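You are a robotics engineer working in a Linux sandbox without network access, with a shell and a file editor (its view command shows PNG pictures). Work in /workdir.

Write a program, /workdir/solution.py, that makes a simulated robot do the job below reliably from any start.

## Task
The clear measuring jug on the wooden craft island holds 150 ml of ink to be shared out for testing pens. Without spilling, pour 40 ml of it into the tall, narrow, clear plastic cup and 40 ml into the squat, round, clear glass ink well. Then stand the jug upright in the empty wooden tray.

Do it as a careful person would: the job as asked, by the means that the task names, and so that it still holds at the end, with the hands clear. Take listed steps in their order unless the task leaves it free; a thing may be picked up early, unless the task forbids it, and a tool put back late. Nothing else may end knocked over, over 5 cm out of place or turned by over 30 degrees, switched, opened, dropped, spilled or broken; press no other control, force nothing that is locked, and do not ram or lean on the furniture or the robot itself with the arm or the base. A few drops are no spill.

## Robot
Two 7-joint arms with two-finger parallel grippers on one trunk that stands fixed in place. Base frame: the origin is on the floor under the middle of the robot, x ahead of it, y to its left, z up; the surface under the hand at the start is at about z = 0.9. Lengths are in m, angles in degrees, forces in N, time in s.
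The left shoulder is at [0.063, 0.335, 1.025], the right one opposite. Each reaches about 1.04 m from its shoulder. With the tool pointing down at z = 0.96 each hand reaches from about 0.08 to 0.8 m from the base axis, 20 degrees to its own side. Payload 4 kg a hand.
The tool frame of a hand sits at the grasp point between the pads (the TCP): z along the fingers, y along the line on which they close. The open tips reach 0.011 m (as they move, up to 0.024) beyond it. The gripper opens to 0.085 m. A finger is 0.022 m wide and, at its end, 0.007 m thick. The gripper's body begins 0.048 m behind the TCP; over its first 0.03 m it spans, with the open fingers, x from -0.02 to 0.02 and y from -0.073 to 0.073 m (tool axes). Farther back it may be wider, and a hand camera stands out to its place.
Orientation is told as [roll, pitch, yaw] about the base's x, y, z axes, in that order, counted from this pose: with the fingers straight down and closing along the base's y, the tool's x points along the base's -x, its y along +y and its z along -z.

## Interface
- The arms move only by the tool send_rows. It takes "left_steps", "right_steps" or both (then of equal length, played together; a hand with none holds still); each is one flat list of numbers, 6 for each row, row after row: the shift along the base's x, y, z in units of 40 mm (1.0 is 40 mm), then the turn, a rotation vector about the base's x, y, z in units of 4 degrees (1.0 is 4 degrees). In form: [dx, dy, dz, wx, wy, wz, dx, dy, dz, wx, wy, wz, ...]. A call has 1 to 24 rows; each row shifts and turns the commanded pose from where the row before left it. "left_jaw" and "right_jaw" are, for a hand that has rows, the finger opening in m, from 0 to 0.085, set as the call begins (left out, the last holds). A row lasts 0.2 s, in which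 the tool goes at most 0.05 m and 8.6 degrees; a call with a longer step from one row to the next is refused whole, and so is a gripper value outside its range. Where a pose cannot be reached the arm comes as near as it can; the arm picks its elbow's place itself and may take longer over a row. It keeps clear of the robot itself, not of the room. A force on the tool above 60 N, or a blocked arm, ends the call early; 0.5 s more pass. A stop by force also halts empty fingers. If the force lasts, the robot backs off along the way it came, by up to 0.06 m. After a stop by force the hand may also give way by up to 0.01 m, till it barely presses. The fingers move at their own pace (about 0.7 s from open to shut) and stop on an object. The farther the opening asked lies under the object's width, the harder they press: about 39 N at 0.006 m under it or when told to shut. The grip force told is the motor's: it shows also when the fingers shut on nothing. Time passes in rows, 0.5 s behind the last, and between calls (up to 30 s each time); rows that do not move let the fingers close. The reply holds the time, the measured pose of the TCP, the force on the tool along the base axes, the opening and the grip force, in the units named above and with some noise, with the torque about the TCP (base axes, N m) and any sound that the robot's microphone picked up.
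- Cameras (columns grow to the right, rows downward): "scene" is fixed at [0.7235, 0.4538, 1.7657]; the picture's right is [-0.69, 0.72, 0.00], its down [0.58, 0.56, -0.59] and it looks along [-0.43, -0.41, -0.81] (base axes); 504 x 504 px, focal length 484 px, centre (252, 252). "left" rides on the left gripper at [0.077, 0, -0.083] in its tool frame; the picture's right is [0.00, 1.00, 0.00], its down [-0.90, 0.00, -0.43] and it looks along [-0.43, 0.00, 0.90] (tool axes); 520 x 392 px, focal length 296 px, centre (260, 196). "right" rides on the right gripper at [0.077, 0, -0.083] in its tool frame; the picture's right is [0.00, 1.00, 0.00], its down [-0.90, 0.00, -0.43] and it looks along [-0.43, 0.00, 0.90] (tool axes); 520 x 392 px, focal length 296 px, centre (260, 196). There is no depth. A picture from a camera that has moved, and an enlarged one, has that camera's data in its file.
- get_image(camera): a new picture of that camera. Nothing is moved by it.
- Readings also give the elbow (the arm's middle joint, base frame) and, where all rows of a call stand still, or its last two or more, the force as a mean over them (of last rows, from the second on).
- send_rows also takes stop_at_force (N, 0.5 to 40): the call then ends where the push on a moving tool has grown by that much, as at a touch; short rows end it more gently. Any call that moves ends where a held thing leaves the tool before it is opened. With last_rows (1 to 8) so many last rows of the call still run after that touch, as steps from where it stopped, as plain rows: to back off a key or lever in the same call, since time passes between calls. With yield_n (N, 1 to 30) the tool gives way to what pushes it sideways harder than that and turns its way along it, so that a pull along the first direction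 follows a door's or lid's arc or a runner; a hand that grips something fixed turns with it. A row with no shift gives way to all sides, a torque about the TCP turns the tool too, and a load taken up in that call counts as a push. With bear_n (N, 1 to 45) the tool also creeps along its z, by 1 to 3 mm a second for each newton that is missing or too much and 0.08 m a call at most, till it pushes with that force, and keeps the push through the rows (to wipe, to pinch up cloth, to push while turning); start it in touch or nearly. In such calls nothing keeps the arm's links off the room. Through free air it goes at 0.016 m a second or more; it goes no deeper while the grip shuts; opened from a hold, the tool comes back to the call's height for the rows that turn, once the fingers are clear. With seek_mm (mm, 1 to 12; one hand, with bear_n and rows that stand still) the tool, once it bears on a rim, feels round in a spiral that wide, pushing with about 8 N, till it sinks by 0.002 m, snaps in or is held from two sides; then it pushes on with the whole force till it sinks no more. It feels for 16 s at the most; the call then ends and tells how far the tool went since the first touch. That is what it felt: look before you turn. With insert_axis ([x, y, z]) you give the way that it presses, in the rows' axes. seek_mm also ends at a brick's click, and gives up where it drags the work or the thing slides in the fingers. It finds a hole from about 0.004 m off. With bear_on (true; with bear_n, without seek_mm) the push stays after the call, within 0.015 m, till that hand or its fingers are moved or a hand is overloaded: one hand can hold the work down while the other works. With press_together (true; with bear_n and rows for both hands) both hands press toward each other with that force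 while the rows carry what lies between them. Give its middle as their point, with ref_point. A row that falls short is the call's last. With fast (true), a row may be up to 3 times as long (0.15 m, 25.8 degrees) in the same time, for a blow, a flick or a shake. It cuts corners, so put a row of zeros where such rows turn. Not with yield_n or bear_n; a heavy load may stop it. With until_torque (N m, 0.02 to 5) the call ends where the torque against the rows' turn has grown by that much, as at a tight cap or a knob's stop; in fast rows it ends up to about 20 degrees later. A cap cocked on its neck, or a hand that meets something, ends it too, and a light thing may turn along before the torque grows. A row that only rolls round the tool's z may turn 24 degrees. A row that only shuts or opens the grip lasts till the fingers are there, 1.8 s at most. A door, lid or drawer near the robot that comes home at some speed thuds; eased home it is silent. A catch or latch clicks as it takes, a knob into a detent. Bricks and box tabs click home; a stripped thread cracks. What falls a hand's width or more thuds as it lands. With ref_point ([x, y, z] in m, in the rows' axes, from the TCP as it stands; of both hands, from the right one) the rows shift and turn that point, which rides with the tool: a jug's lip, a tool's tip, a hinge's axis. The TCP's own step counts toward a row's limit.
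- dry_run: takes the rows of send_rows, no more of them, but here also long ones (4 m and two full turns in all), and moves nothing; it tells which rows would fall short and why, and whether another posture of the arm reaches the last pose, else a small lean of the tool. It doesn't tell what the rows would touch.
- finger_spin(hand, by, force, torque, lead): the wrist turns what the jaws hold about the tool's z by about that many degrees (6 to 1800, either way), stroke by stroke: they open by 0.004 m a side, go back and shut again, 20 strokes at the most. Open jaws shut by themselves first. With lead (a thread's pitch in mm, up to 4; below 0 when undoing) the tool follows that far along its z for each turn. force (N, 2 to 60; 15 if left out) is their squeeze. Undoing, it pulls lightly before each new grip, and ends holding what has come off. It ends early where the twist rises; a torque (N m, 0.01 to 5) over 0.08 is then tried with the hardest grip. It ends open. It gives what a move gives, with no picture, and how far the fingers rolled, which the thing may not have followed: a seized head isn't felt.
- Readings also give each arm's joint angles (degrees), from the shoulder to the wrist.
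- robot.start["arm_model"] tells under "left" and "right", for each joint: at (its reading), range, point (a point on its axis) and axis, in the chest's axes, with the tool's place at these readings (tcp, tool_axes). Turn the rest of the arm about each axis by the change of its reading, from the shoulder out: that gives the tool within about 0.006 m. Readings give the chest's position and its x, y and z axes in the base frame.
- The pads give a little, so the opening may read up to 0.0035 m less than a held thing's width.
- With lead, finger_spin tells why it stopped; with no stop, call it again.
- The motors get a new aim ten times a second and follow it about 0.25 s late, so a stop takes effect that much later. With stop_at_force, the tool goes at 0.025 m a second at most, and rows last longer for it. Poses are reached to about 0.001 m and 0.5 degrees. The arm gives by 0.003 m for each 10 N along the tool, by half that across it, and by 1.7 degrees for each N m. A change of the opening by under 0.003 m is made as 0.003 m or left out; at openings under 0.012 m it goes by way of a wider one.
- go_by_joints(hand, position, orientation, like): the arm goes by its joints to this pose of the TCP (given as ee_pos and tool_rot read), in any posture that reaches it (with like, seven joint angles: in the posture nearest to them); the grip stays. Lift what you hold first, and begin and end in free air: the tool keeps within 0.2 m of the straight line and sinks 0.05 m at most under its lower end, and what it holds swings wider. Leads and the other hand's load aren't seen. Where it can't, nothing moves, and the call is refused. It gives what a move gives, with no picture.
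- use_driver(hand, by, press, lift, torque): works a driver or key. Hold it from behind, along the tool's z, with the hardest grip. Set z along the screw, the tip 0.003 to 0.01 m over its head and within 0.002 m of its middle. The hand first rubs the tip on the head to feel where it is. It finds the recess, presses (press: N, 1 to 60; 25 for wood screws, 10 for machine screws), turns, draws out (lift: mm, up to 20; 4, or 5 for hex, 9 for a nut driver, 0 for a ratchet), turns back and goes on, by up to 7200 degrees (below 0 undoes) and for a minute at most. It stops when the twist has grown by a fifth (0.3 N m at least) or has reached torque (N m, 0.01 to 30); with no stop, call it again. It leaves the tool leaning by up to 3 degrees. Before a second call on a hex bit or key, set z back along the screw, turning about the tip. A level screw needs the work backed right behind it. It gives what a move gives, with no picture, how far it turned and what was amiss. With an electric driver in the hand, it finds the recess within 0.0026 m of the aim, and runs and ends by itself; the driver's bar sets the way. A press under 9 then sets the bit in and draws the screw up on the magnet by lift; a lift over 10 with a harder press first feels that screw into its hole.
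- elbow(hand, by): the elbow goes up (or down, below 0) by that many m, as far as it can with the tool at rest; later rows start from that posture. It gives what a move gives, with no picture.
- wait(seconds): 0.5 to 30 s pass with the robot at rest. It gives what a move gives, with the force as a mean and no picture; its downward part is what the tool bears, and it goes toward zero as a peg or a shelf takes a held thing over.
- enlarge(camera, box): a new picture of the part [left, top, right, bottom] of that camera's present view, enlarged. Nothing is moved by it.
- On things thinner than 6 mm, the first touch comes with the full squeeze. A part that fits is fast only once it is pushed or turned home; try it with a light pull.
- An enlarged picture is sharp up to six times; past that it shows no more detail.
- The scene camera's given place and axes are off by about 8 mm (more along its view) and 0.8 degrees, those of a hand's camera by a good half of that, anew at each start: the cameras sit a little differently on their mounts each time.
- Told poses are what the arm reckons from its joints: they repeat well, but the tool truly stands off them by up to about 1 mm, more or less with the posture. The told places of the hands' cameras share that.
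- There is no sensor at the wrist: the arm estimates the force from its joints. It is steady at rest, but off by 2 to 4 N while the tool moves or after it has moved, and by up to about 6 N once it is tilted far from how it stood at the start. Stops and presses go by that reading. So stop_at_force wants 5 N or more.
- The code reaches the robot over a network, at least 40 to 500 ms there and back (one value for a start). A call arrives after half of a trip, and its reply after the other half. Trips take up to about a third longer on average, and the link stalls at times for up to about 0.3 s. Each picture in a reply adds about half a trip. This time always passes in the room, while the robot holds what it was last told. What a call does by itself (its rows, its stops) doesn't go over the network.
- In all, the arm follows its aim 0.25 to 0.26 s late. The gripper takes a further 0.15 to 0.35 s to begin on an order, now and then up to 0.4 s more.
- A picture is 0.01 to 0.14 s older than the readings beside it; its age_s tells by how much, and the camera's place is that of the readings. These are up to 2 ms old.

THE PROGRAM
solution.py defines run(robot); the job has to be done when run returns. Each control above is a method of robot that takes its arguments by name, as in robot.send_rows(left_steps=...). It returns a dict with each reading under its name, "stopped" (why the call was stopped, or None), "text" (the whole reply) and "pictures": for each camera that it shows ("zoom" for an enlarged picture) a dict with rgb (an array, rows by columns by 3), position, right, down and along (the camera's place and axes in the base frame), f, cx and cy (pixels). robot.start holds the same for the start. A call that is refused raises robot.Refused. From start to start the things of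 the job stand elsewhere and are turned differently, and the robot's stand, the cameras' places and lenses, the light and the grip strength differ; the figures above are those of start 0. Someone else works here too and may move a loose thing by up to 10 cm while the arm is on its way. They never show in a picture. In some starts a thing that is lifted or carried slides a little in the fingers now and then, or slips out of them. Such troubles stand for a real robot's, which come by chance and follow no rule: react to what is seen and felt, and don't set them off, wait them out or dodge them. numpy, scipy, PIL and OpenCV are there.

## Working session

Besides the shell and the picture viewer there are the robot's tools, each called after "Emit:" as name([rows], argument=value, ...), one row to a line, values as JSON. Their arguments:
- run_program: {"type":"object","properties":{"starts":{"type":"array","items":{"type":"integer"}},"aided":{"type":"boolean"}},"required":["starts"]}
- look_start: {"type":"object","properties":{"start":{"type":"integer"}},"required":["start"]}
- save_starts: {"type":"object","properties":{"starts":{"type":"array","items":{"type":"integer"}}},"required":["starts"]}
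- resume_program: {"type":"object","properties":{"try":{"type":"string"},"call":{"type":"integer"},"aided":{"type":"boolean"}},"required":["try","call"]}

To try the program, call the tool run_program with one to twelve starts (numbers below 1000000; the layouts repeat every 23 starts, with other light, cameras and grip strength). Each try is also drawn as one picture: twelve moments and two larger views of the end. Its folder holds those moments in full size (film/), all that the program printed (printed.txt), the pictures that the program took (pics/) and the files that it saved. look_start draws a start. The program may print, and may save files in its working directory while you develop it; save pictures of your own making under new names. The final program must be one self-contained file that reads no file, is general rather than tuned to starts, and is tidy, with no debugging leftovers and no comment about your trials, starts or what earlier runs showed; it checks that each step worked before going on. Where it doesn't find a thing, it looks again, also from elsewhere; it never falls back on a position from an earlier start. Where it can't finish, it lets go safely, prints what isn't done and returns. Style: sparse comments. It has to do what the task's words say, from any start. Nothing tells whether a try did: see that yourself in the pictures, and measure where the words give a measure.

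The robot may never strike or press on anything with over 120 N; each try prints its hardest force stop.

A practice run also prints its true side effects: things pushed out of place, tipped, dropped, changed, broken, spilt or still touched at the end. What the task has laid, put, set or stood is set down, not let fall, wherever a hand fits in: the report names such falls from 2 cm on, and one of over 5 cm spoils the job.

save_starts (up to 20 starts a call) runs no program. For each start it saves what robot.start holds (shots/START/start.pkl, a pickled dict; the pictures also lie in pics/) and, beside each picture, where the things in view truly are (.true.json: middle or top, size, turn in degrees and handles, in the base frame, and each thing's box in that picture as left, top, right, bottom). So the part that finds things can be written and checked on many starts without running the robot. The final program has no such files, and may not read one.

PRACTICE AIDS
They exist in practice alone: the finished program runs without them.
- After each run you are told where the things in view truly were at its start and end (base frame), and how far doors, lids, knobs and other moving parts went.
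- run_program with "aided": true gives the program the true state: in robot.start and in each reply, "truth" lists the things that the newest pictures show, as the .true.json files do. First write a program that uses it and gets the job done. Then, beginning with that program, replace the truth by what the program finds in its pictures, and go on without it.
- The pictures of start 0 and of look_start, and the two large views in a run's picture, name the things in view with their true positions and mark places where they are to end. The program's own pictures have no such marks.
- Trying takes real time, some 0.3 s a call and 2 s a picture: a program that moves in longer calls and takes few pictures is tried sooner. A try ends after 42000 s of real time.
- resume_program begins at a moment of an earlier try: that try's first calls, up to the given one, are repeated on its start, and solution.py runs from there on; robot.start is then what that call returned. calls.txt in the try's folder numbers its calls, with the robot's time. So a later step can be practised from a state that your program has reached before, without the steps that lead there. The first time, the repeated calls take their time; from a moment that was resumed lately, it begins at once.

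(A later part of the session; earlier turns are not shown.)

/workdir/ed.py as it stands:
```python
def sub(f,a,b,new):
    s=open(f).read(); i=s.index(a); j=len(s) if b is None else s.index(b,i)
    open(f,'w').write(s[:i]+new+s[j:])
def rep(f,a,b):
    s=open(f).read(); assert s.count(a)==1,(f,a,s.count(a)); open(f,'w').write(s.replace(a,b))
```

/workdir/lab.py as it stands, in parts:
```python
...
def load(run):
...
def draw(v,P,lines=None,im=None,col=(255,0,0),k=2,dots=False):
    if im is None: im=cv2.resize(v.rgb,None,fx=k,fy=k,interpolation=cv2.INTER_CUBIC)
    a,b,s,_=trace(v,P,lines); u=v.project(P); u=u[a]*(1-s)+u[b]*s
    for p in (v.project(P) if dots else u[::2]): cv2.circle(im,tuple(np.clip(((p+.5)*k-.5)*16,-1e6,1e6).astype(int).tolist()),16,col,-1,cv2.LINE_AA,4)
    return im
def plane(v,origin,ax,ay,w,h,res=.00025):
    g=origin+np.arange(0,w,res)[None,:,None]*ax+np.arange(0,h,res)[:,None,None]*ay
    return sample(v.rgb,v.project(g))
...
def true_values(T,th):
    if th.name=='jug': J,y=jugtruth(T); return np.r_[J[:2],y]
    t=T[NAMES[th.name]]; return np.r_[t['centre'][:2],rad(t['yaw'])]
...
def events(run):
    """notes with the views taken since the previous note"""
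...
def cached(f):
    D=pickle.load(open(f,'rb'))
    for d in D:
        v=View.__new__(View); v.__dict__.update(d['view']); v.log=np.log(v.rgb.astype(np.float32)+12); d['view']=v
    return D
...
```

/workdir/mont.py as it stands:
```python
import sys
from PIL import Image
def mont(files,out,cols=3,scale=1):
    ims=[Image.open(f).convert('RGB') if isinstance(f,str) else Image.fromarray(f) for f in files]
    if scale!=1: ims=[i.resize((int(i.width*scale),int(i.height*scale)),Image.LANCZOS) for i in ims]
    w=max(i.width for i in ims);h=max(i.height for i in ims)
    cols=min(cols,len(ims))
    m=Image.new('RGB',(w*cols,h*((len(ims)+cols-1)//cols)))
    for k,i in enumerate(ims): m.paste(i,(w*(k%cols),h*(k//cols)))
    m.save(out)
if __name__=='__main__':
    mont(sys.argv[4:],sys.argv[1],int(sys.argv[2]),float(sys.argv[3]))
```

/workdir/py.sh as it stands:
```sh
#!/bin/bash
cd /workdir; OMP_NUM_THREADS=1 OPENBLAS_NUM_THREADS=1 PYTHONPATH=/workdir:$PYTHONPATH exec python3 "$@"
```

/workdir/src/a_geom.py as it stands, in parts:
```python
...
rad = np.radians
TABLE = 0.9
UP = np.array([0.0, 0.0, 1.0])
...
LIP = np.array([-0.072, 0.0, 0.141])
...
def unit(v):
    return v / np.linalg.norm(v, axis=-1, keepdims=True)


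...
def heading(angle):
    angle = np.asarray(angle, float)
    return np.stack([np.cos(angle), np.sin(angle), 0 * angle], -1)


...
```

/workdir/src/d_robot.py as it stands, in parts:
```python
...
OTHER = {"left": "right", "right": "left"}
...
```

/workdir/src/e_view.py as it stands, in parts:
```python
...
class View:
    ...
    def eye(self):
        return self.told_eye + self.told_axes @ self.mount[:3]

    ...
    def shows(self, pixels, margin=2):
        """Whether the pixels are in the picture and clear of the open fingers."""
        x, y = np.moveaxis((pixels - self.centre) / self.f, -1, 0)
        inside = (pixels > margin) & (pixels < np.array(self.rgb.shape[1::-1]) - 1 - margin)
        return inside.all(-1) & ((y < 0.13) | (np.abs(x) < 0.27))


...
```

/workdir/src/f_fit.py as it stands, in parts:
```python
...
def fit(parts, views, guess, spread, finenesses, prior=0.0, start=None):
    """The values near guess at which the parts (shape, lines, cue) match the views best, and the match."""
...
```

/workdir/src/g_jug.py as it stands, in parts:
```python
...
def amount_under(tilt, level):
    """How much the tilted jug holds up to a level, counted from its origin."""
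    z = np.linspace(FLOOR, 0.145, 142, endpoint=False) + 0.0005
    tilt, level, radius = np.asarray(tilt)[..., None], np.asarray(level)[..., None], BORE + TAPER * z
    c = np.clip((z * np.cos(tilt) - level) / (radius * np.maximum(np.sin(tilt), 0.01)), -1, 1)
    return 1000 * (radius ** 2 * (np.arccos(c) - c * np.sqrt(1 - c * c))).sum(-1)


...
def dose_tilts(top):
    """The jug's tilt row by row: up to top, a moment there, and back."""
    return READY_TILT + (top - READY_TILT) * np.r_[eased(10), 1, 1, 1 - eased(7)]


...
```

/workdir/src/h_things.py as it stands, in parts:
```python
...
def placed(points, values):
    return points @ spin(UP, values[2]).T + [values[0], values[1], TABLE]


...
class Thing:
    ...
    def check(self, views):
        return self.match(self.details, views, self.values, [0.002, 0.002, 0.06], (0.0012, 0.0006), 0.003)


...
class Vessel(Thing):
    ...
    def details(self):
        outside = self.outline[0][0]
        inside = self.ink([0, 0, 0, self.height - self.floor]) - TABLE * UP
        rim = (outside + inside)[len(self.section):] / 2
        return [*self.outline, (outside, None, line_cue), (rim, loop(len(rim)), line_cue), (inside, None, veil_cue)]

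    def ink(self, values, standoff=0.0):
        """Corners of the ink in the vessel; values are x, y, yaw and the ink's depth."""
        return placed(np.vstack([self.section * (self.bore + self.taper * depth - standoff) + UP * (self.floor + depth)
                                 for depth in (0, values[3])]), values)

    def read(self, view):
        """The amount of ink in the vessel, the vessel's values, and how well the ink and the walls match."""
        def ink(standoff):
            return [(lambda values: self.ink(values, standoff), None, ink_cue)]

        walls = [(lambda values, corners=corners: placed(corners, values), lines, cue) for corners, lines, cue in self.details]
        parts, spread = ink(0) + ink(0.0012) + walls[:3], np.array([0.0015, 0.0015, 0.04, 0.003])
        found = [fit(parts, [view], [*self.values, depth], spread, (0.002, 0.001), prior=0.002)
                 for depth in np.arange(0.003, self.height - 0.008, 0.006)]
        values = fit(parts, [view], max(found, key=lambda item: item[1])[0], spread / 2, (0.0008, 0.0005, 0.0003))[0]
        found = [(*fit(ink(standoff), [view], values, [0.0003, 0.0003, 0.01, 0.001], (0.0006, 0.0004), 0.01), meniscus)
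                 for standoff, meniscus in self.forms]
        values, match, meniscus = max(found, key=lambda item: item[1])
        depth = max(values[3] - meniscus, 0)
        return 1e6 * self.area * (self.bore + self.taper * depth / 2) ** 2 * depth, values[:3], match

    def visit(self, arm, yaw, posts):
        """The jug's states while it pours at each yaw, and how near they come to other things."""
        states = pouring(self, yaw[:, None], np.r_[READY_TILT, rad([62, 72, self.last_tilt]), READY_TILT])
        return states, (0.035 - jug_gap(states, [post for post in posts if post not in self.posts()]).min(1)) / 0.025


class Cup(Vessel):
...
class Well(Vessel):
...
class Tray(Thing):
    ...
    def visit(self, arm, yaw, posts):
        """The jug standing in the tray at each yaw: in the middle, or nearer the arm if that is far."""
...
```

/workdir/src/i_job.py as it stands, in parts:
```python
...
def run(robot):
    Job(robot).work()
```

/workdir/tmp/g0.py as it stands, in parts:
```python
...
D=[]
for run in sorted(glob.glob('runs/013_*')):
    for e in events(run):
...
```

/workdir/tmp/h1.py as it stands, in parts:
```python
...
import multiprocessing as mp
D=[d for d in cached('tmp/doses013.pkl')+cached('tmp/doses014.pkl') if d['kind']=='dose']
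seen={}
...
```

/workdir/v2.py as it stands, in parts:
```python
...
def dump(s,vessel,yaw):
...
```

```bash
cd /workdir && cat > tmp/h2.py <<'E'
from lab import *
ims=[]
for n in (240,237,230,235):
    E=events('runs/013_start%d'%n)
    for e in E:
        if e.kind=='confirm' and e.name=='cup':
            th=Cup(); v=e.views[-1]; im=None
            for c,l,_ in th.details[:3:2]: im=draw(v,placed(c,e.x),l,im,k=1,col=(0,255,0))
            ims.append(im)
    h=[e for e in E if e.kind=='hold'][1]; ims.append(h.views[0].rgb)
mont(ims,'tmp/m.png',3,1)
E
./py.sh tmp/h2.py
```

```text
(no output)
```

View /workdir/tmp/m.png

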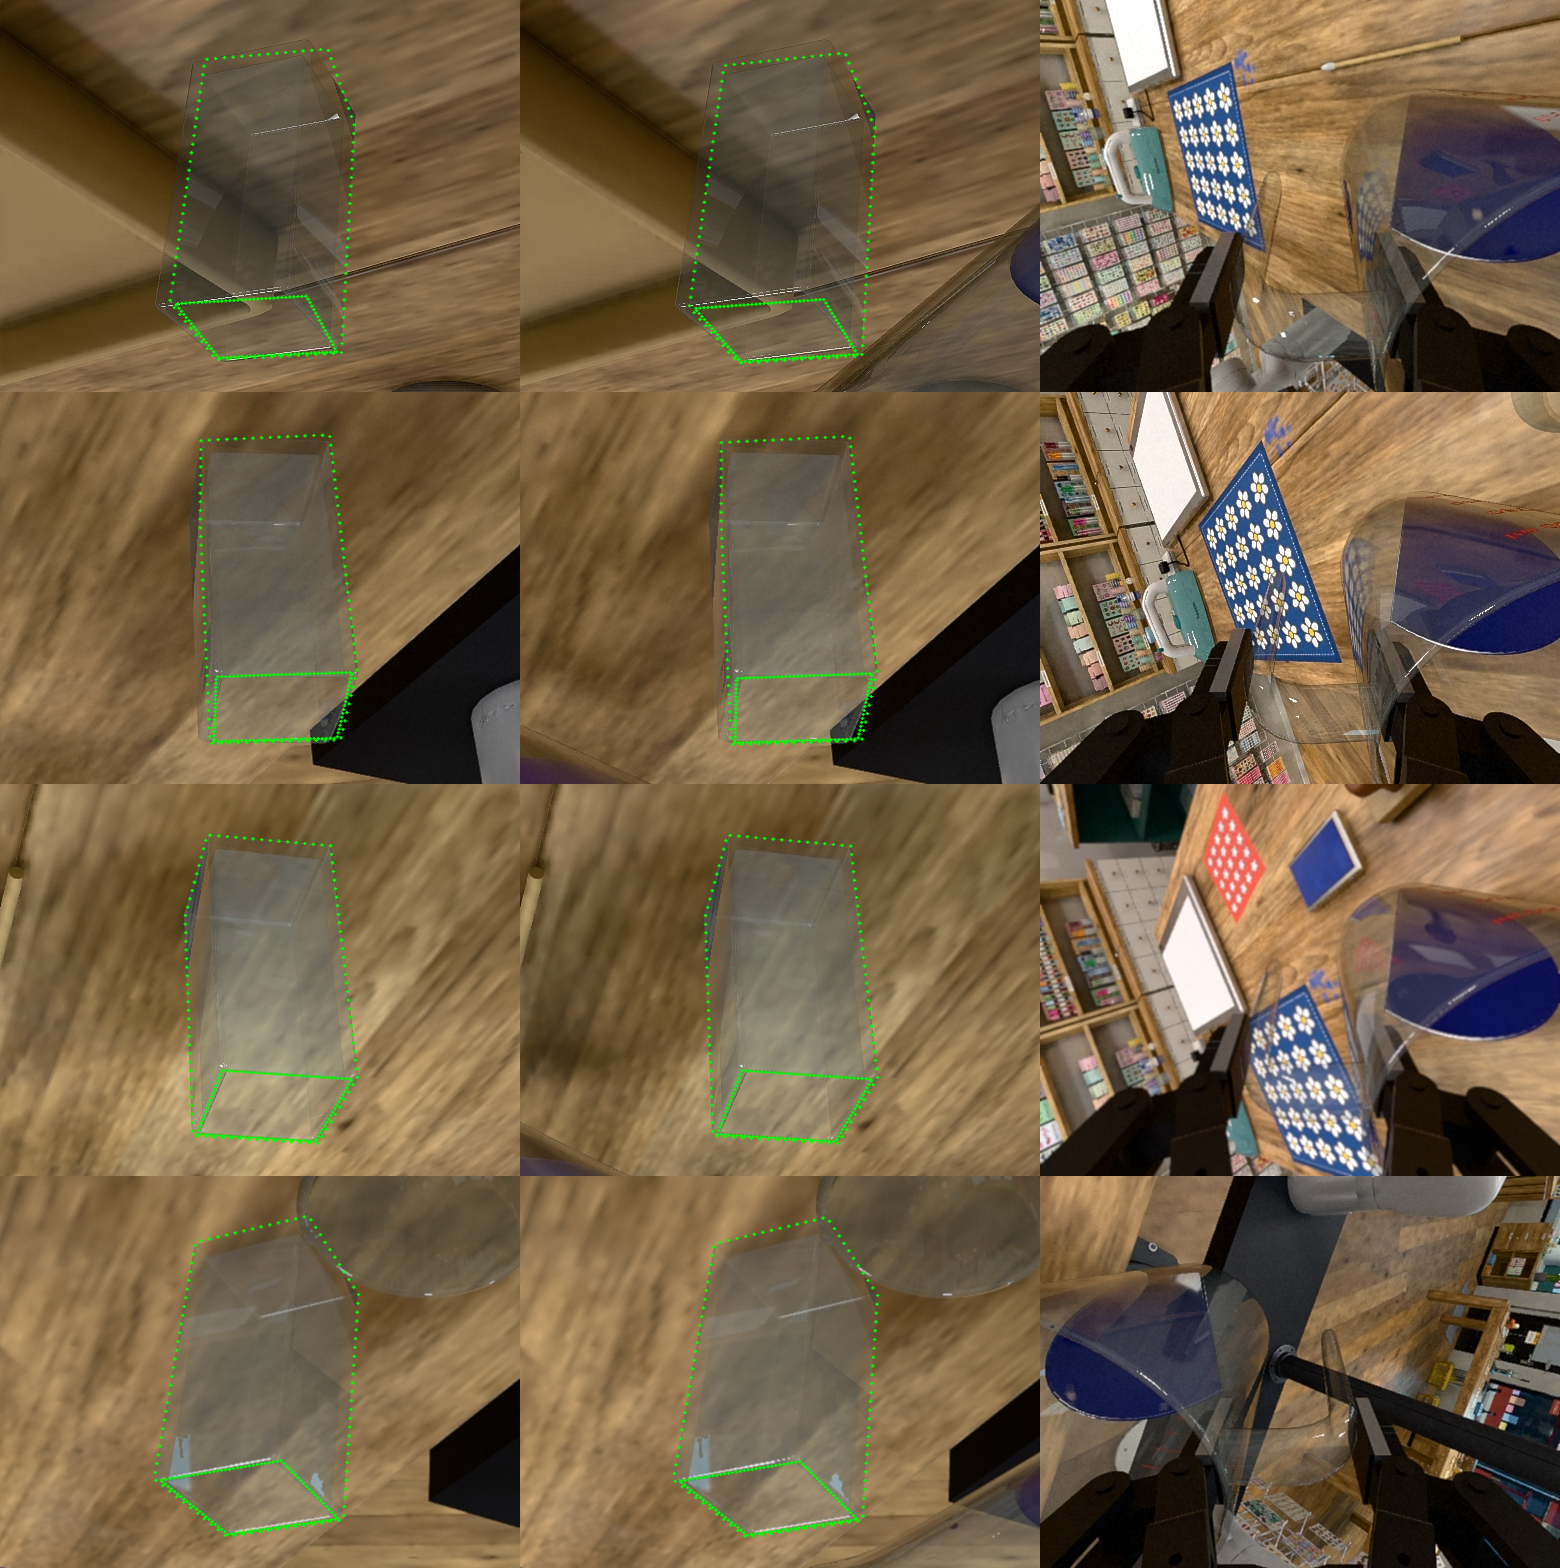

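```bash
cd /workdir && cat > tmp/h3.py <<'E'
from lab import *
import multiprocessing as mp
def one(run):
    out=[]; first={}
    for e in events(run):
        if e.kind=='search' and e.name in('cup','ink well'): first[e.name]=e.x
        if e.kind in('confirm','dose') and e.name in first:
            th=Cup() if e.name=='cup' else Well(); th.values=first[e.name]; tv=true_values(e.truth,th); v=e.views[-1]
            if e.kind=='confirm': x,m=th.check([v])
            else: _,x,m=th.read(v)
            a=unit(tv[:2]-v.eye[:2]); B=np.array([a,[a[1],-a[0]]])*1000
            out.append((run[-3:],e.name,e.kind,*B@(th.values[:2]-tv[:2]),*B@(x[:2]-tv[:2]),m))
    return out[:12]
if __name__=='__main__':
    with mp.Pool(2) as p: R=sum(p.map(one,sorted(glob.glob('runs/01[34]_*'))),[])
    for name in('cup','ink well'):
        for kind in('confirm','dose'):
            A=np.array([r[3:] for r in R if r[1]==name and r[2]==kind and r[0]!='259' and r[0]!='232'])
            print(name,kind,len(A),'mean',A.mean(0),'rms',np.sqrt((A**2).mean(0)),'max',np.abs(A).max(0),'min m',A[:,4].min(), 'mix',np.sqrt((((A[:,:2]+A[:,2:4])/2)**2).mean(0)))
    for r in R:
        if r[0] in('240','232'): print(r[:3],np.round(r[3:],2))
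E
./py.sh tmp/h3.py
```

```text
cup confirm 29 mean [ 0.448  0.612  0.39  -0.309  0.189] rms [1.135 1.181 1.247 0.981 0.191] max [3.097 2.972 2.589 2.25  0.239] min m 0.15246181115342927 mix [0.816 0.713]
cup dose 57 mean [ 0.22   0.785  0.393 -0.503  0.284] rms [1.078 1.122 1.279 0.995 0.287] max [3.097 2.972 3.644 2.056 0.365] min m 0.13987635576113516 mix [0.737 0.629]
ink well confirm 26 mean [-0.013  0.211  1.494 -0.085  0.179] rms [1.404 0.907 1.976 0.732 0.18 ] max [3.976 1.995 4.089 1.619 0.212] min m 0.15185446181582682 mix [0.99  0.585]
ink well dose 41 mean [-0.129  0.168  1.106 -0.145  0.396] rms [1.195 0.923 1.643 0.706 0.397] max [3.975 1.995 3.7   1.684 0.455] min m 0.3415435637745298 mix [0.804 0.51 ]
('232', 'cup', 'confirm') [-1.26  0.84 -1.27 -0.84  0.22]
('232', 'cup', 'confirm') [-1.26  0.84 -1.27 -0.54  0.22]
('232', 'cup', 'confirm') [ 1.3   0.27 -1.04  0.13  0.22]
('232', 'cup', 'confirm') [ 1.14  0.43 -1.22  0.31  0.21]
('232', 'cup', 'confirm') [ 0.87  0.36 -1.11  0.3   0.21]
('232', 'cup', 'confirm') [ 0.75  0.22 -0.98  0.31  0.22]
('232', 'cup', 'confirm') [ 1.07  0.26 -1.06 -0.49  0.22]
('232', 'cup', 'confirm') [ 1.12  0.28 -1.9  -1.3   0.22]
('232', 'cup', 'confirm') [ 1.49  0.59 -1.19  0.31  0.21]
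('232', 'cup', 'confirm') [ 1.49  0.59 -1.17  0.16  0.21]
('232', 'cup', 'confirm') [ 1.06  0.23 -0.23  0.17  0.22]
('232', 'cup', 'confirm') [ 1.06  0.23 -0.51 -0.33  0.23]
('240', 'cup', 'confirm') [0.51 1.27 1.42 0.64 0.22]
('240', 'cup', 'confirm') [0.51 1.27 1.36 0.56 0.22]
('240', 'cup', 'dose') [0.51 1.27 1.37 0.56 0.31]
('240', 'cup', 'dose') [0.51 1.27 0.61 0.56 0.34]
('240', 'cup', 'dose') [0.51 1.27 0.95 1.01 0.14]
('240', 'ink well', 'confirm') [ 0.7   0.88 -0.45  1.31  0.16]
('240', 'ink well', 'confirm') [ 0.7   0.88 -1.    0.08  0.16]
('240', 'ink well', 'dose') [ 0.7   0.88 -1.81 -0.08  0.46]
('240', 'ink well', 'dose') [ 0.7   0.88 -1.83 -0.23  0.41]
```

```bash
cd /workdir && cat > tmp/h4.py <<'E'
from lab import *
D=[d for d in cached('tmp/doses013.pkl')+cached('tmp/doses014.pkl') if d['kind']=='dose' and d['name']=='cup']
seen={}
for d in D: seen.setdefault((d['run'],d['name'],d.get('top',d['now'])),d)
D=list(seen.values()); ims=[]
for d in D:
    if d['run'] in('240','237','241','259','230','238'):
        th=Cup(); th.values=true_values(d['truth'],th); a,x,m=th.read(d['view'])
        im=draw(d['view'],th.ink([*x,a/1197+.002]),None,None,(0,255,0),1); cv2.putText(im,'%s %.1f m%.2f'%(d['run'],a,m),(2,20),0,.7,(255,255,255),2); ims.append(im[:,80:440])
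mont(ims,'tmp/m.png',5,1)
E
./py.sh tmp/h4.py
```

```text
(no output)
```

View /workdir/tmp/m.png

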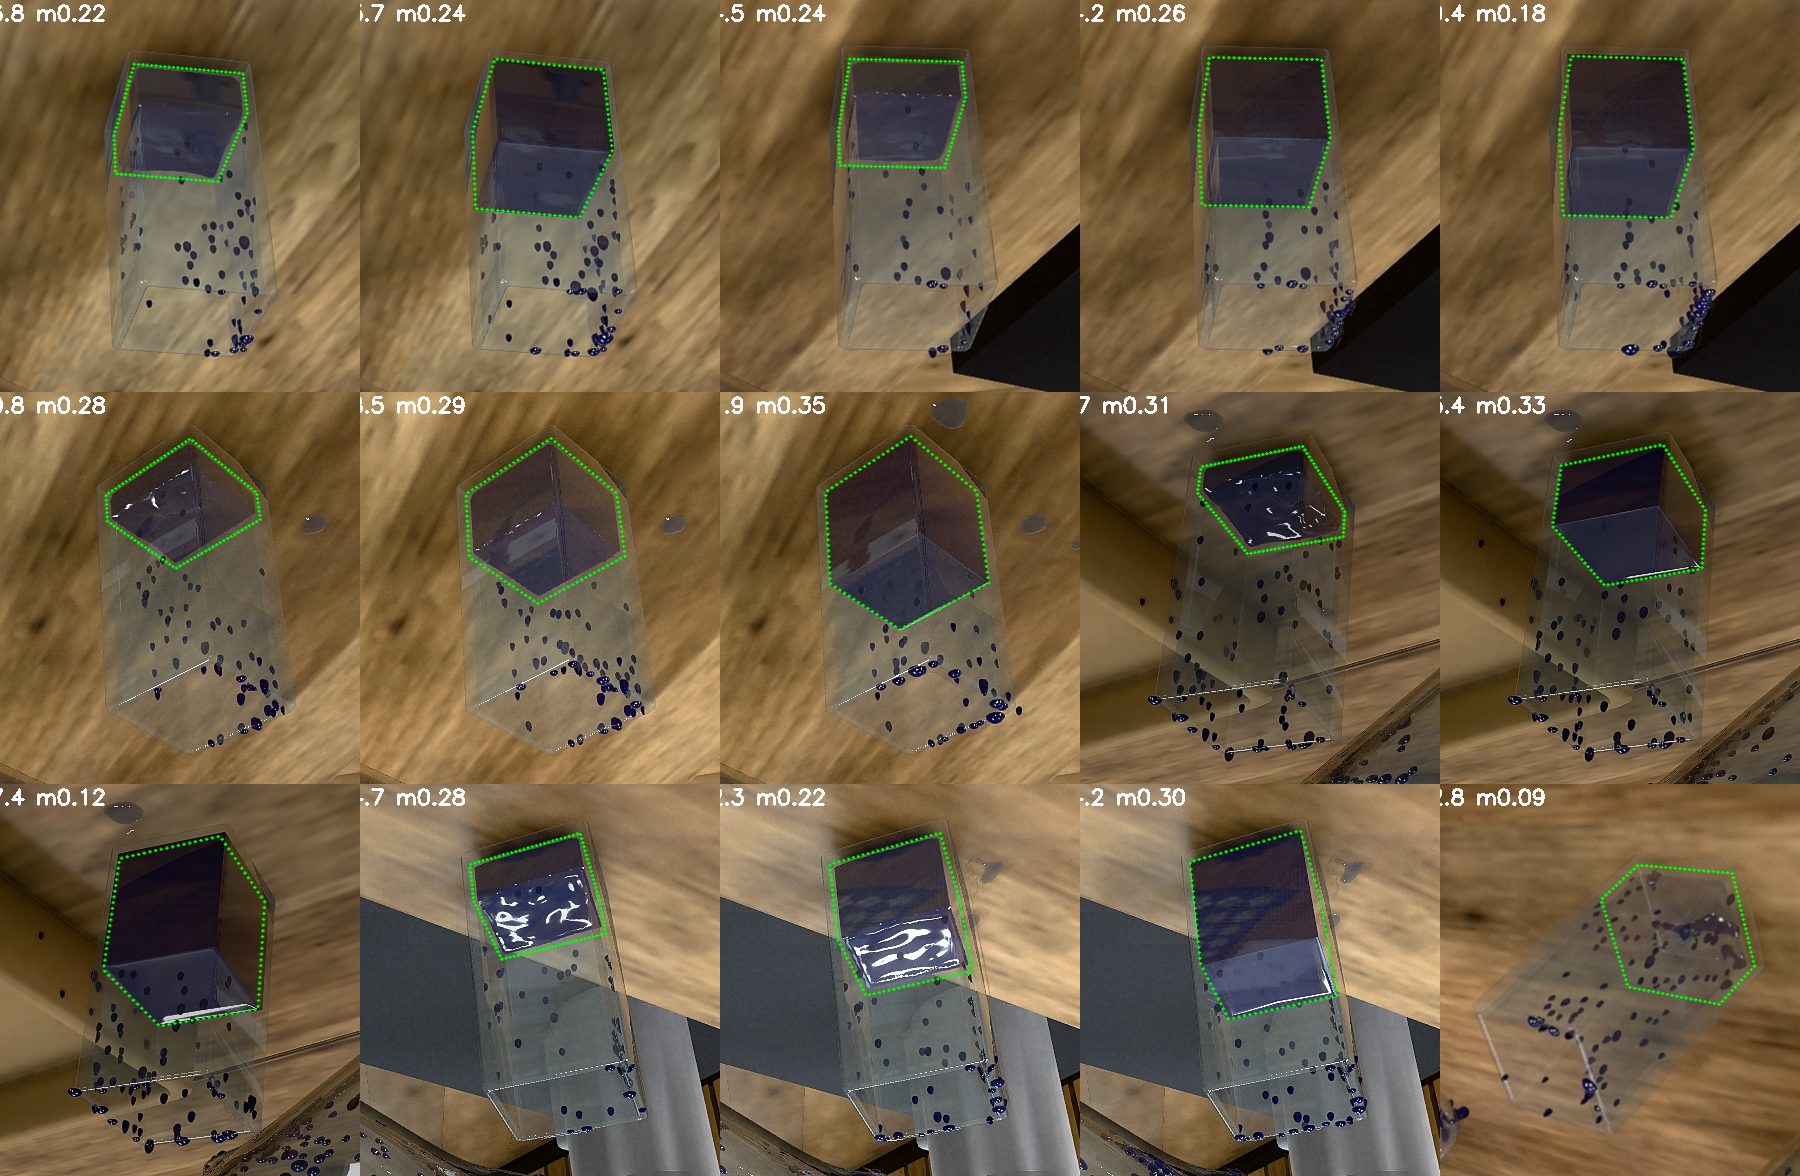

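```bash
cd /workdir && python3 - <<'E'
from ed import *
f='src/h_things.py'
sub(f,'    def read(self, view):','    def visit(self, arm, yaw, posts):','''    def read(self, view):
        """The amount of ink in the vessel, the vessel's values, and how clearly the ink shows."""
        def ink(standoff):
            return [(lambda values: self.ink(values, standoff), None, ink_cue)]

        walls = [(lambda values, corners=corners: placed(corners, values), lines, cue) for corners, lines, cue in self.details]
        parts, spread = ink(0) + ink(0.0012) + walls[:3], np.array([0.0015, 0.0015, 0.04, 0.003])
        found = [fit(parts, [view], [*self.values, depth], spread, (0.002, 0.001), prior=0.002)
                 for depth in np.arange(0.003, self.height - 0.008, 0.006)]
        values = fit(parts, [view], max(found, key=lambda item: item[1])[0], spread / 2, (0.0008, 0.0005, 0.0003))[0]
        match = fit(ink(0), [view], values, spread / 3, (0.0015,), 0.01)[1]
        found = [(*fit(ink(standoff), [view], values, spread / 4, (0.0006, 0.0004), 0.01), meniscus)
                 for standoff, meniscus in self.forms]
        values, _, meniscus = max(found, key=lambda item: item[1])
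        depth = max(values[3] - meniscus, 0)
        return 1e6 * self.area * (self.bore + self.taper * depth / 2) ** 2 * depth, values[:3], match

''')
E
cat > tmp/h1.py <<'E'
from lab import *
import multiprocessing as mp
D=cached('tmp/doses013.pkl')+cached('tmp/doses014.pkl')
seen={}
for d in D: seen.setdefault((d['run'],d['name'],d['kind'],d.get('top',d['now']) if d['kind']=='dose' else 0),d)
D=list(seen.values())
def one(d):
    th=Cup() if d['name']=='cup' else Well(); th.values=true_values(d['truth'],th); r=th.read(d['view'])
    return r,th.check([d['view']])[1]
if __name__=='__main__':
    with mp.Pool(2) as p: R=p.map(one,D)
    last=None
    for d,((a,x,m),c) in sorted(zip(D,R),key=lambda t:(t[0]['name'],t[0]['run'])):
        if last!=(d['run'],d['name']): print('\n',d['run'],d['name'][-4:],end=' ')
        last=d['run'],d['name']; print('| %s %.1f m%.2f c%.2f %s'%(d['kind'][0],a,m,c,d.get('ml') or ''),end=' ')
    pickle.dump([(d['run'],d['name'],d['now'],r[0][0],r[0][2],d.get('ml')) for d,r in zip(D,R) if d['kind']=='dose'],open('tmp/reread.pkl','wb'))
E
./py.sh tmp/h1.py
```

```text
 230 cup | c 21.7 m0.12 c0.17  | d 16.6 m0.22 c0.16  | d 35.7 m0.32 c0.09  
 231 cup | c 1.4 m0.00 c0.24  | d 17.9 m0.29 c0.22  | d 38.5 m0.37 c0.16  
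 232 cup | c 3.7 m0.03 c0.22  | d 26.9 m0.32 c0.16  | d 46.0 m0.39 c0.11  
 233 cup | c 6.5 m0.05 c0.19  | d 26.0 m0.32 c0.17  | d 46.1 m0.43 c0.09  
 234 cup | c 1.9 m0.03 c0.18  | d 26.0 m0.29 c0.15  | d 42.8 m0.29 c0.15  
 235 cup | c 71.3 m0.04 c0.20  | d 17.1 m0.31 c0.17  | d 34.6 m0.38 c0.13  | d 43.0 m0.41 c0.10  
 236 cup | c 13.3 m0.05 c0.17  | d 15.0 m0.33 c0.16  | d 32.0 m0.34 c0.15  | d 43.6 m0.41 c0.09  
 237 cup | c 75.2 m0.02 c0.19  | d 14.4 m0.24 c0.18  | d 34.2 m0.33 c0.15  | d 39.4 m0.36 c0.11  
 238 cup | c 1.1 m0.06 c0.20  | d 10.8 m0.34 c0.16  | d 28.4 m0.35 c0.15  | d 41.9 m0.40 c0.11  
 239 cup | c 1.7 m0.04 c0.18  | d 12.6 m0.34 c0.11  | d 29.4 m0.35 c0.09  | d 40.8 m0.43 c0.09  
 240 cup | c 64.4 m0.06 c0.22  | d 9.8 m0.35 c0.17  | d 25.5 m0.38 c0.13  | d 47.6 m0.35 c0.11  
 241 cup | c 18.8 m-0.01 c0.22  | d 14.6 m0.30 c0.18  | d 32.3 m0.25 c0.15  | d 44.2 m0.39 c0.11  
 253 cup | c 0.0 m0.04 c0.15  
 254 cup | c 2.1 m0.05 c0.22  | d 15.3 m0.36 c0.18 16 
 255 cup | c 0.0 m0.06 c0.24  
 256 cup | c 26.4 m0.08 c0.17  | d 14.4 m0.33 c0.17  | d 31.1 m0.36 c0.18 31 
 257 cup | c 2.3 m0.05 c0.18  
 258 cup | c 0.0 m0.05 c0.16  | d 6.9 m0.29 c0.16  | d 22.1 m0.32 c0.14 22 
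 259 cup | c 54.1 m0.06 c0.18  | d 22.7 m0.12 c0.16 6 
 260 cup | c 1.7 m0.03 c0.19  | d 8.3 m0.32 c0.17  | d 24.7 m0.40 c0.13 24 
 230 well | c 0.0 m0.09 c0.22  | d 20.8 m0.49 c0.14  | d 37.2 m0.50 c0.15  
 231 well | c 0.0 m0.05 c0.17  | d 23.6 m0.49 c0.08  | d 34.5 m0.47 c0.07  | d 38.7 m0.47 c0.07  
 233 well | c 0.0 m0.03 c0.20  | d 14.7 m0.46 c0.12  | d 32.3 m0.46 c0.10  | d 39.2 m0.46 c0.08  
 234 well | c 0.0 m0.02 c0.16  | d 20.7 m0.45 c0.09  | d 36.0 m0.45 c0.08  
 235 well | c 0.0 m0.03 c0.19  | d 17.2 m0.49 c0.12  | d 38.3 m0.48 c0.12  
 236 well | c 10.6 m0.04 c0.20  | d 16.9 m0.50 c0.09  | d 33.3 m0.49 c0.10  | d 40.0 m0.49 c0.08  
 237 well | c 1.9 m0.03 c0.19  | d 16.8 m0.48 c0.13  | d 33.1 m0.48 c0.11  | d 38.9 m0.48 c0.10  
 238 well | c 0.0 m0.08 c0.17  | d 19.3 m0.49 c0.11  | d 34.5 m0.48 c0.08  
 239 well | c 0.0 m0.03 c0.17  | d 24.5 m0.47 c0.11  | d 38.3 m0.46 c0.10  
 240 well | c 0.0 m0.04 c0.15  | d 13.4 m0.53 c0.07  | d 36.5 m0.50 c0.07  
 241 well | c 0.0 m0.04 c0.19  | d 14.6 m0.46 c0.12  | d 31.2 m0.46 c0.12  | d 38.9 m0.44 c0.09  
 261 well | c 0.0 m0.06 c0.18  | d 13.2 m0.52 c0.10 13 
 262 well | c 49.8 m0.04 c0.18  | d 11.5 m0.49 c0.11  | d 29.1 m0.49 c0.11 30 
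 263 well | c 0.0 m0.06 c0.19  | d 8.5 m0.54 c0.12  | d 21.8 m0.53 c0.12  
 264 well | c 0.0 m0.09 c0.17  | d 7.2 m0.48 c0.10  | d 19.8 m0.51 c0.10 19 
```

```bash
cd /workdir && cat > tmp/h5.py <<'E'
from lab import *
RR=pickle.load(open('tmp/reread.pkl','rb'))
rows=[]
for run in sorted(glob.glob('runs/01[34]_*')):
    n=run[-3:]; lines=[l.split() for l in open(run+'/notes.txt') if ' dose ' in l]
    tops=[]
    for l in lines:
        key=(float(l[2]),l[3])
        if key not in tops: tops.append(key)
    rr=[r for r in RR if r[0]==n]
    assert len(rr)==len(tops),(n,len(rr),len(tops))
    got={'cup':0,'ink well':0}
    for (top,_),r in zip(tops,rr):
        a=r[3] if r[4]>.17 else 6
        V=150-sum(got.values()); rows.append((n,r[1],V,top,a-got[r[1]])); got[r[1]]=a
pickle.dump(rows,open('tmp/rows.pkl','wb'))
T=np.arange(5,16,.25)
def flow(V,top,head,c,pw,lag=0):
    t=np.interp(T,range(19),dose_tilts(rad(top))); left=V
    for room in amount_under(t,LIP[0]*np.sin(t)+LIP[2]*np.cos(t)+head): left=left-c*max(left-room,0)**pw
    return V-left
if __name__=='__main__':
  groups=sorted({(r[0],r[1]) for r in rows}); runs=sorted({r[0] for r in rows})
  for pw in (1,1.25,1.5,2):
   for slope_ in (0,1):
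    def res(x):
        c,h0,s=x[:3]; hr=dict(zip(runs,x[3:3+len(runs)])); hg=dict(zip(groups,x[3+len(runs):]))
        e=[flow(V,top,1e-3*(h0+slope_*s*(150-V)/80+hr[n]+hg[n,name]),np.exp(c),pw)-p for n,name,V,top,p in rows]
        return np.r_[np.array(e)/1.2,np.array(list(hr.values()))/.7,np.array(list(hg.values()))/.4,s*.01]
    r=least_squares(res,np.r_[np.log(.011*20**(1.5-pw)),10,0,np.zeros(len(runs)+len(groups))],loss='soft_l1',diff_step=None)
    e=res(r.x)[:len(rows)]*1.2
    print(pw,'c %.4f h0 %.2f slope %.2f'%(np.exp(r.x[0]),r.x[1],r.x[2]),'cost %.1f rms %.2f'%(r.cost,e.std()),'run sd %.2f grp sd %.2f'%(r.x[3:3+len(runs)].std(),r.x[3+len(runs):].std()))
  for row,ee in zip(rows,e): print('%s %s V%.0f %.2f %.1f e %.1f'%(row[0],row[1][-4:],*row[2:],ee),end=' | ')
E
./py.sh tmp/h5.py
```

```text
1 c 0.0288 h0 10.13 slope 0.00 cost 48.5 rms 1.67 run sd 0.53 grp sd 0.42
1 c 0.0303 h0 9.97 slope 1.25 cost 38.3 rms 1.61 run sd 0.58 grp sd 0.33
1.25 c 0.0103 h0 9.61 slope -0.00 cost 45.6 rms 1.63 run sd 0.54 grp sd 0.39
1.25 c 0.0110 h0 9.51 slope 1.06 cost 38.3 rms 1.61 run sd 0.58 grp sd 0.32
1.5 c 0.0035 h0 9.03 slope 0.00 cost 43.2 rms 1.61 run sd 0.56 grp sd 0.37
1.5 c 0.0038 h0 9.05 slope 0.87 cost 38.5 rms 1.62 run sd 0.59 grp sd 0.31
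2 c 0.0004 h0 8.08 slope -0.00 cost 40.1 rms 1.61 run sd 0.59 grp sd 0.33
2 c 0.0004 h0 8.16 slope 0.41 cost 39.1 rms 1.63 run sd 0.60 grp sd 0.31
230 cup V150 71.80 16.6 e -0.3 | 230 cup V133 73.60 19.1 e 0.7 | 230 well V114 75.30 20.8 e 0.0 | 230 well V93 76.55 16.4 e -0.3 | 231 cup V150 71.75 17.9 e 0.2 | 231 cup V132 73.50 20.6 e -0.3 | 231 well V112 75.25 23.6 e -3.9 | 231 well V88 76.15 10.9 e 0.8 | 231 well V77 75.85 4.2 e 1.5 | 232 cup V150 72.95 26.9 e 0.8 | 232 cup V123 73.85 19.0 e -1.6 | 233 cup V150 71.75 26.0 e 0.2 | 233 cup V124 72.70 20.1 e -3.1 | 233 well V104 74.85 14.7 e -0.2 | 233 well V89 77.00 17.6 e 0.5 | 233 well V72 76.60 6.9 e 0.5 | 234 cup V150 72.55 26.0 e -0.2 | 234 cup V124 73.50 16.7 e -0.0 | 234 well V107 75.60 20.7 e -0.5 | 234 well V87 77.00 15.3 e 0.6 | 235 cup V150 71.90 17.1 e -0.7 | 235 cup V133 73.70 17.5 e 2.1 | 235 cup V115 73.30 8.4 e -0.4 | 235 well V107 75.85 17.2 e 1.5 | 235 well V90 77.65 21.1 e -2.3 | 236 cup V150 71.45 15.0 e -0.9 | 236 cup V135 73.20 17.1 e 1.1 | 236 cup V118 73.55 11.6 e -0.3 | 236 well V106 75.65 16.9 e -0.1 | 236 well V90 77.40 16.4 e 0.6 | 236 well V73 76.90 6.7 e 0.0 | 237 cup V150 71.00 14.4 e 0.1 | 237 cup V136 72.75 19.7 e -0.7 | 237 cup V116 72.15 5.2 e 0.4 | 237 well V111 74.60 16.8 e -0.3 | 237 well V94 76.20 16.4 e -0.1 | 237 well V77 75.80 5.8 e 0.7 | 238 cup V150 71.45 10.8 e -0.1 | 238 cup V139 73.35 17.6 e 0.5 | 238 cup V122 74.10 13.4 e -0.0 | 238 well V108 76.05 19.3 e -0.5 | 238 well V89 77.50 15.2 e 0.7 | 239 cup V150 71.10 12.6 e -0.6 | 239 cup V137 72.85 16.9 e 0.6 | 239 cup V121 73.45 11.4 e 0.9 | 239 well V109 75.40 24.5 e -0.6 | 239 well V85 76.05 13.8 e -0.6 | 240 cup V150 70.80 9.8 e 0.2 | 240 cup V140 72.65 15.6 e 2.0 | 240 cup V125 73.10 22.1 e -9.9 | 240 well V102 75.20 13.4 e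 0.8 | 240 well V89 77.20 23.0 e -5.3 | 241 cup V150 71.35 14.6 e -0.1 | 241 cup V135 73.05 17.6 e 0.9 | 241 cup V118 73.25 11.9 e -1.6 | 241 well V106 75.00 14.6 e -0.4 | 241 well V91 76.95 16.6 e 0.4 | 241 well V75 76.75 7.7 e 0.1 | 254 cup V150 71.10 15.3 e -0.3 | 256 cup V150 70.70 14.4 e -1.0 | 256 cup V136 72.35 16.7 e 0.4 | 258 cup V150 71.15 6.9 e -0.6 | 258 cup V143 73.20 15.2 e 1.0 | 259 cup V150 70.75 6.0 e 0.5 | 260 cup V150 70.90 8.3 e -0.1 | 260 cup V142 72.80 16.4 e 0.4 | 261 well V150 70.95 13.2 e -0.2 | 262 well V150 71.25 11.5 e 0.8 | 262 well V138 72.80 17.5 e -0.6 | 263 well V150 71.00 8.5 e -0.7 | 263 well V142 72.70 13.4 e 1.3 | 264 well V150 70.85 7.2 e -0.7 | 264 well V143 72.55 12.6 e 1.2 | 
```

```bash
cd /workdir && cat > tmp/h6.py <<'E'
from lab import *
for run in sorted(glob.glob('runs/01[234]_*')):
    L=pickle.load(open(run+'/log.pkl','rb')); prev=None; out=[]; t0=None; hand=None; last=''
    for tag,k,r in L:
        if tag.startswith('note'): last=tag[5:]; continue
        if 'left_ee_pos' not in r: continue
        held=[h for h in OTHER if .04<r[h+'_grip_width']<.053]
        if held and not hand: hand=held[0]; t0=r['time_s']; out.append('G%.0f w%.1f F%.0f'%(t0,1e3*r[hand+'_grip_width'],r[hand+'_grip_force']))
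        elif hand and not held: out.append('rel+%.0f'%(r['time_s']-t0)); hand=None
        elif hand and abs(r[hand+'_grip_width']-prev[hand+'_grip_width'])>.00025:
            n=len(k.get(hand+'_steps',[]))//6
            out.append('[+%.0f %s%d after %s d%.1f]'%(r['time_s']-t0,tag[:4],n,last,1e3*(r[hand+'_grip_width']-prev[hand+'_grip_width'])))
        prev=r
    print(run[5:],' '.join(out))
E
./py.sh tmp/h6.py
```

```text
012_start46 G71 w48.8 F34 rel+2 G125 w48.8 F35
012_start47 G72 w49.3 F34
012_start48 G69 w48.8 F32
012_start49 G72 w49.2 F20 [+2 send6 after confirm d-0.3]
012_start50 G82 w48.8 F26 [+8 send24 after leg d-0.5]
012_start51 G56 w49.1 F30 [+2 send6 after confirm d-0.4]
012_start53 G63 w49.3 F23
012_start56 
013_start230 G171 w49.2 F42 [+76 send19 after hold d-0.4] rel+99
013_start231 G67 w49.3 F24 [+70 send19 after hold d-1.0] [+82 send19 after hold d-0.7] [+99 send24 after leg d-0.7] rel+116
013_start232 G66 w49.3 F35 [+21 go_b0 after leg d-0.5]
013_start233 G67 w49.1 F24 [+6 send16 after leg d-0.3] rel+71 G161 w49.1 F24 [+27 send1 after hold d-0.3] rel+76
013_start234 G68 w49.2 F24 [+2 send6 after confirm d-0.4] [+92 send24 after leg d-0.8] rel+108
013_start235 G63 w49.3 F29 [+8 send24 after leg d-1.1] [+12 send16 after leg d-0.3] [+31 send19 after hold d-0.4] [+115 send4 after hold d-0.3] rel+119 G208 w49.3 F29 rel+27
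013_start236 G75 w49.2 F36 [+65 send6 after confirm d-0.3] [+70 send4 after hold d-0.6] [+111 send24 after leg d-2.7] [+122 send3 after hold d-0.3] rel+126
013_start237 G76 w49.0 F27 [+2 send6 after confirm d-0.4] rel+124
013_start238 G102 w49.0 F33 [+2 send6 after confirm d-0.4] rel+120
013_start239 G53 w49.1 F32 [+10 send24 after leg d-0.3] rel+128 G202 w49.1 F35 rel+23
013_start240 G77 w49.6 F33 [+2 send6 after confirm d-0.4] [+59 send19 after hold d-0.8] rel+161
013_start241 G83 w49.2 F24 [+8 send24 after leg d-0.4] rel+138
014_start253 G72 w49.2 F23 [+2 send6 after confirm d-0.4] [+15 send4 after confirm d-0.4] [+40 send24 after dump d-0.4]
014_start254 G80 w49.3 F25 [+7 send22 after leg d-0.7]
014_start255 G89 w49.2 F32 [+2 send6 after confirm d-0.4]
014_start256 G82 w49.1 F24 [+6 send16 after leg d-0.6]
014_start257 G90 w49.3 F37 [+6 send18 after leg d-0.5]
014_start258 G96 w49.3 F30 [+2 send6 after confirm d-0.9] [+6 send14 after leg d-0.4]
014_start259 G102 w49.1 F28
014_start260 G97 w49.1 F34
014_start261 G88 w49.2 F41
014_start262 G90 w49.3 F40 [+31 send19 after hold d-0.5] [+69 send24 after dump d-1.6]
014_start263 G80 w49.7 F23 [+2 send6 after confirm d-1.4] [+8 send22 after leg d-1.6] rel+62
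014_start264 G87 w49.2 F24 [+2 send6 after confirm d-0.4]
```

```bash
cd /workdir && cat > tmp/h7.py <<'E'
from lab import *
ims={'cup':[],'ink well':[]}
for run in sorted(glob.glob('runs/013_*')):
    last={}
    for e in events(run):
        if e.kind=='dose': last[e.name]=e
    for name,e in last.items():
        th=Cup() if name=='cup' else Well(); tv=true_values(e.truth,th); v=e.views[-1]; f=-heading(e.state[3]); r=np.cross(f,UP)
        o=np.r_[tv[:2],TABLE+th.height]; im=plane(v,o+.04*f-.04*r,r,-f,.08,.08,.00027).copy()
        d=e.state[:3]-o; cv2.drawMarker(im,(int((.04+d@r)/.00027),int((.04-d@f)/.00027)),(0,255,0),0,12,2); cv2.putText(im,run[-3:],(2,20),0,.7,(255,255,255),2)
        ims[name].append(im)
mont(ims['cup']+ims['ink well'],'tmp/m.png',6,1)
E
./py.sh tmp/h7.py
```

```text
(no output)
```

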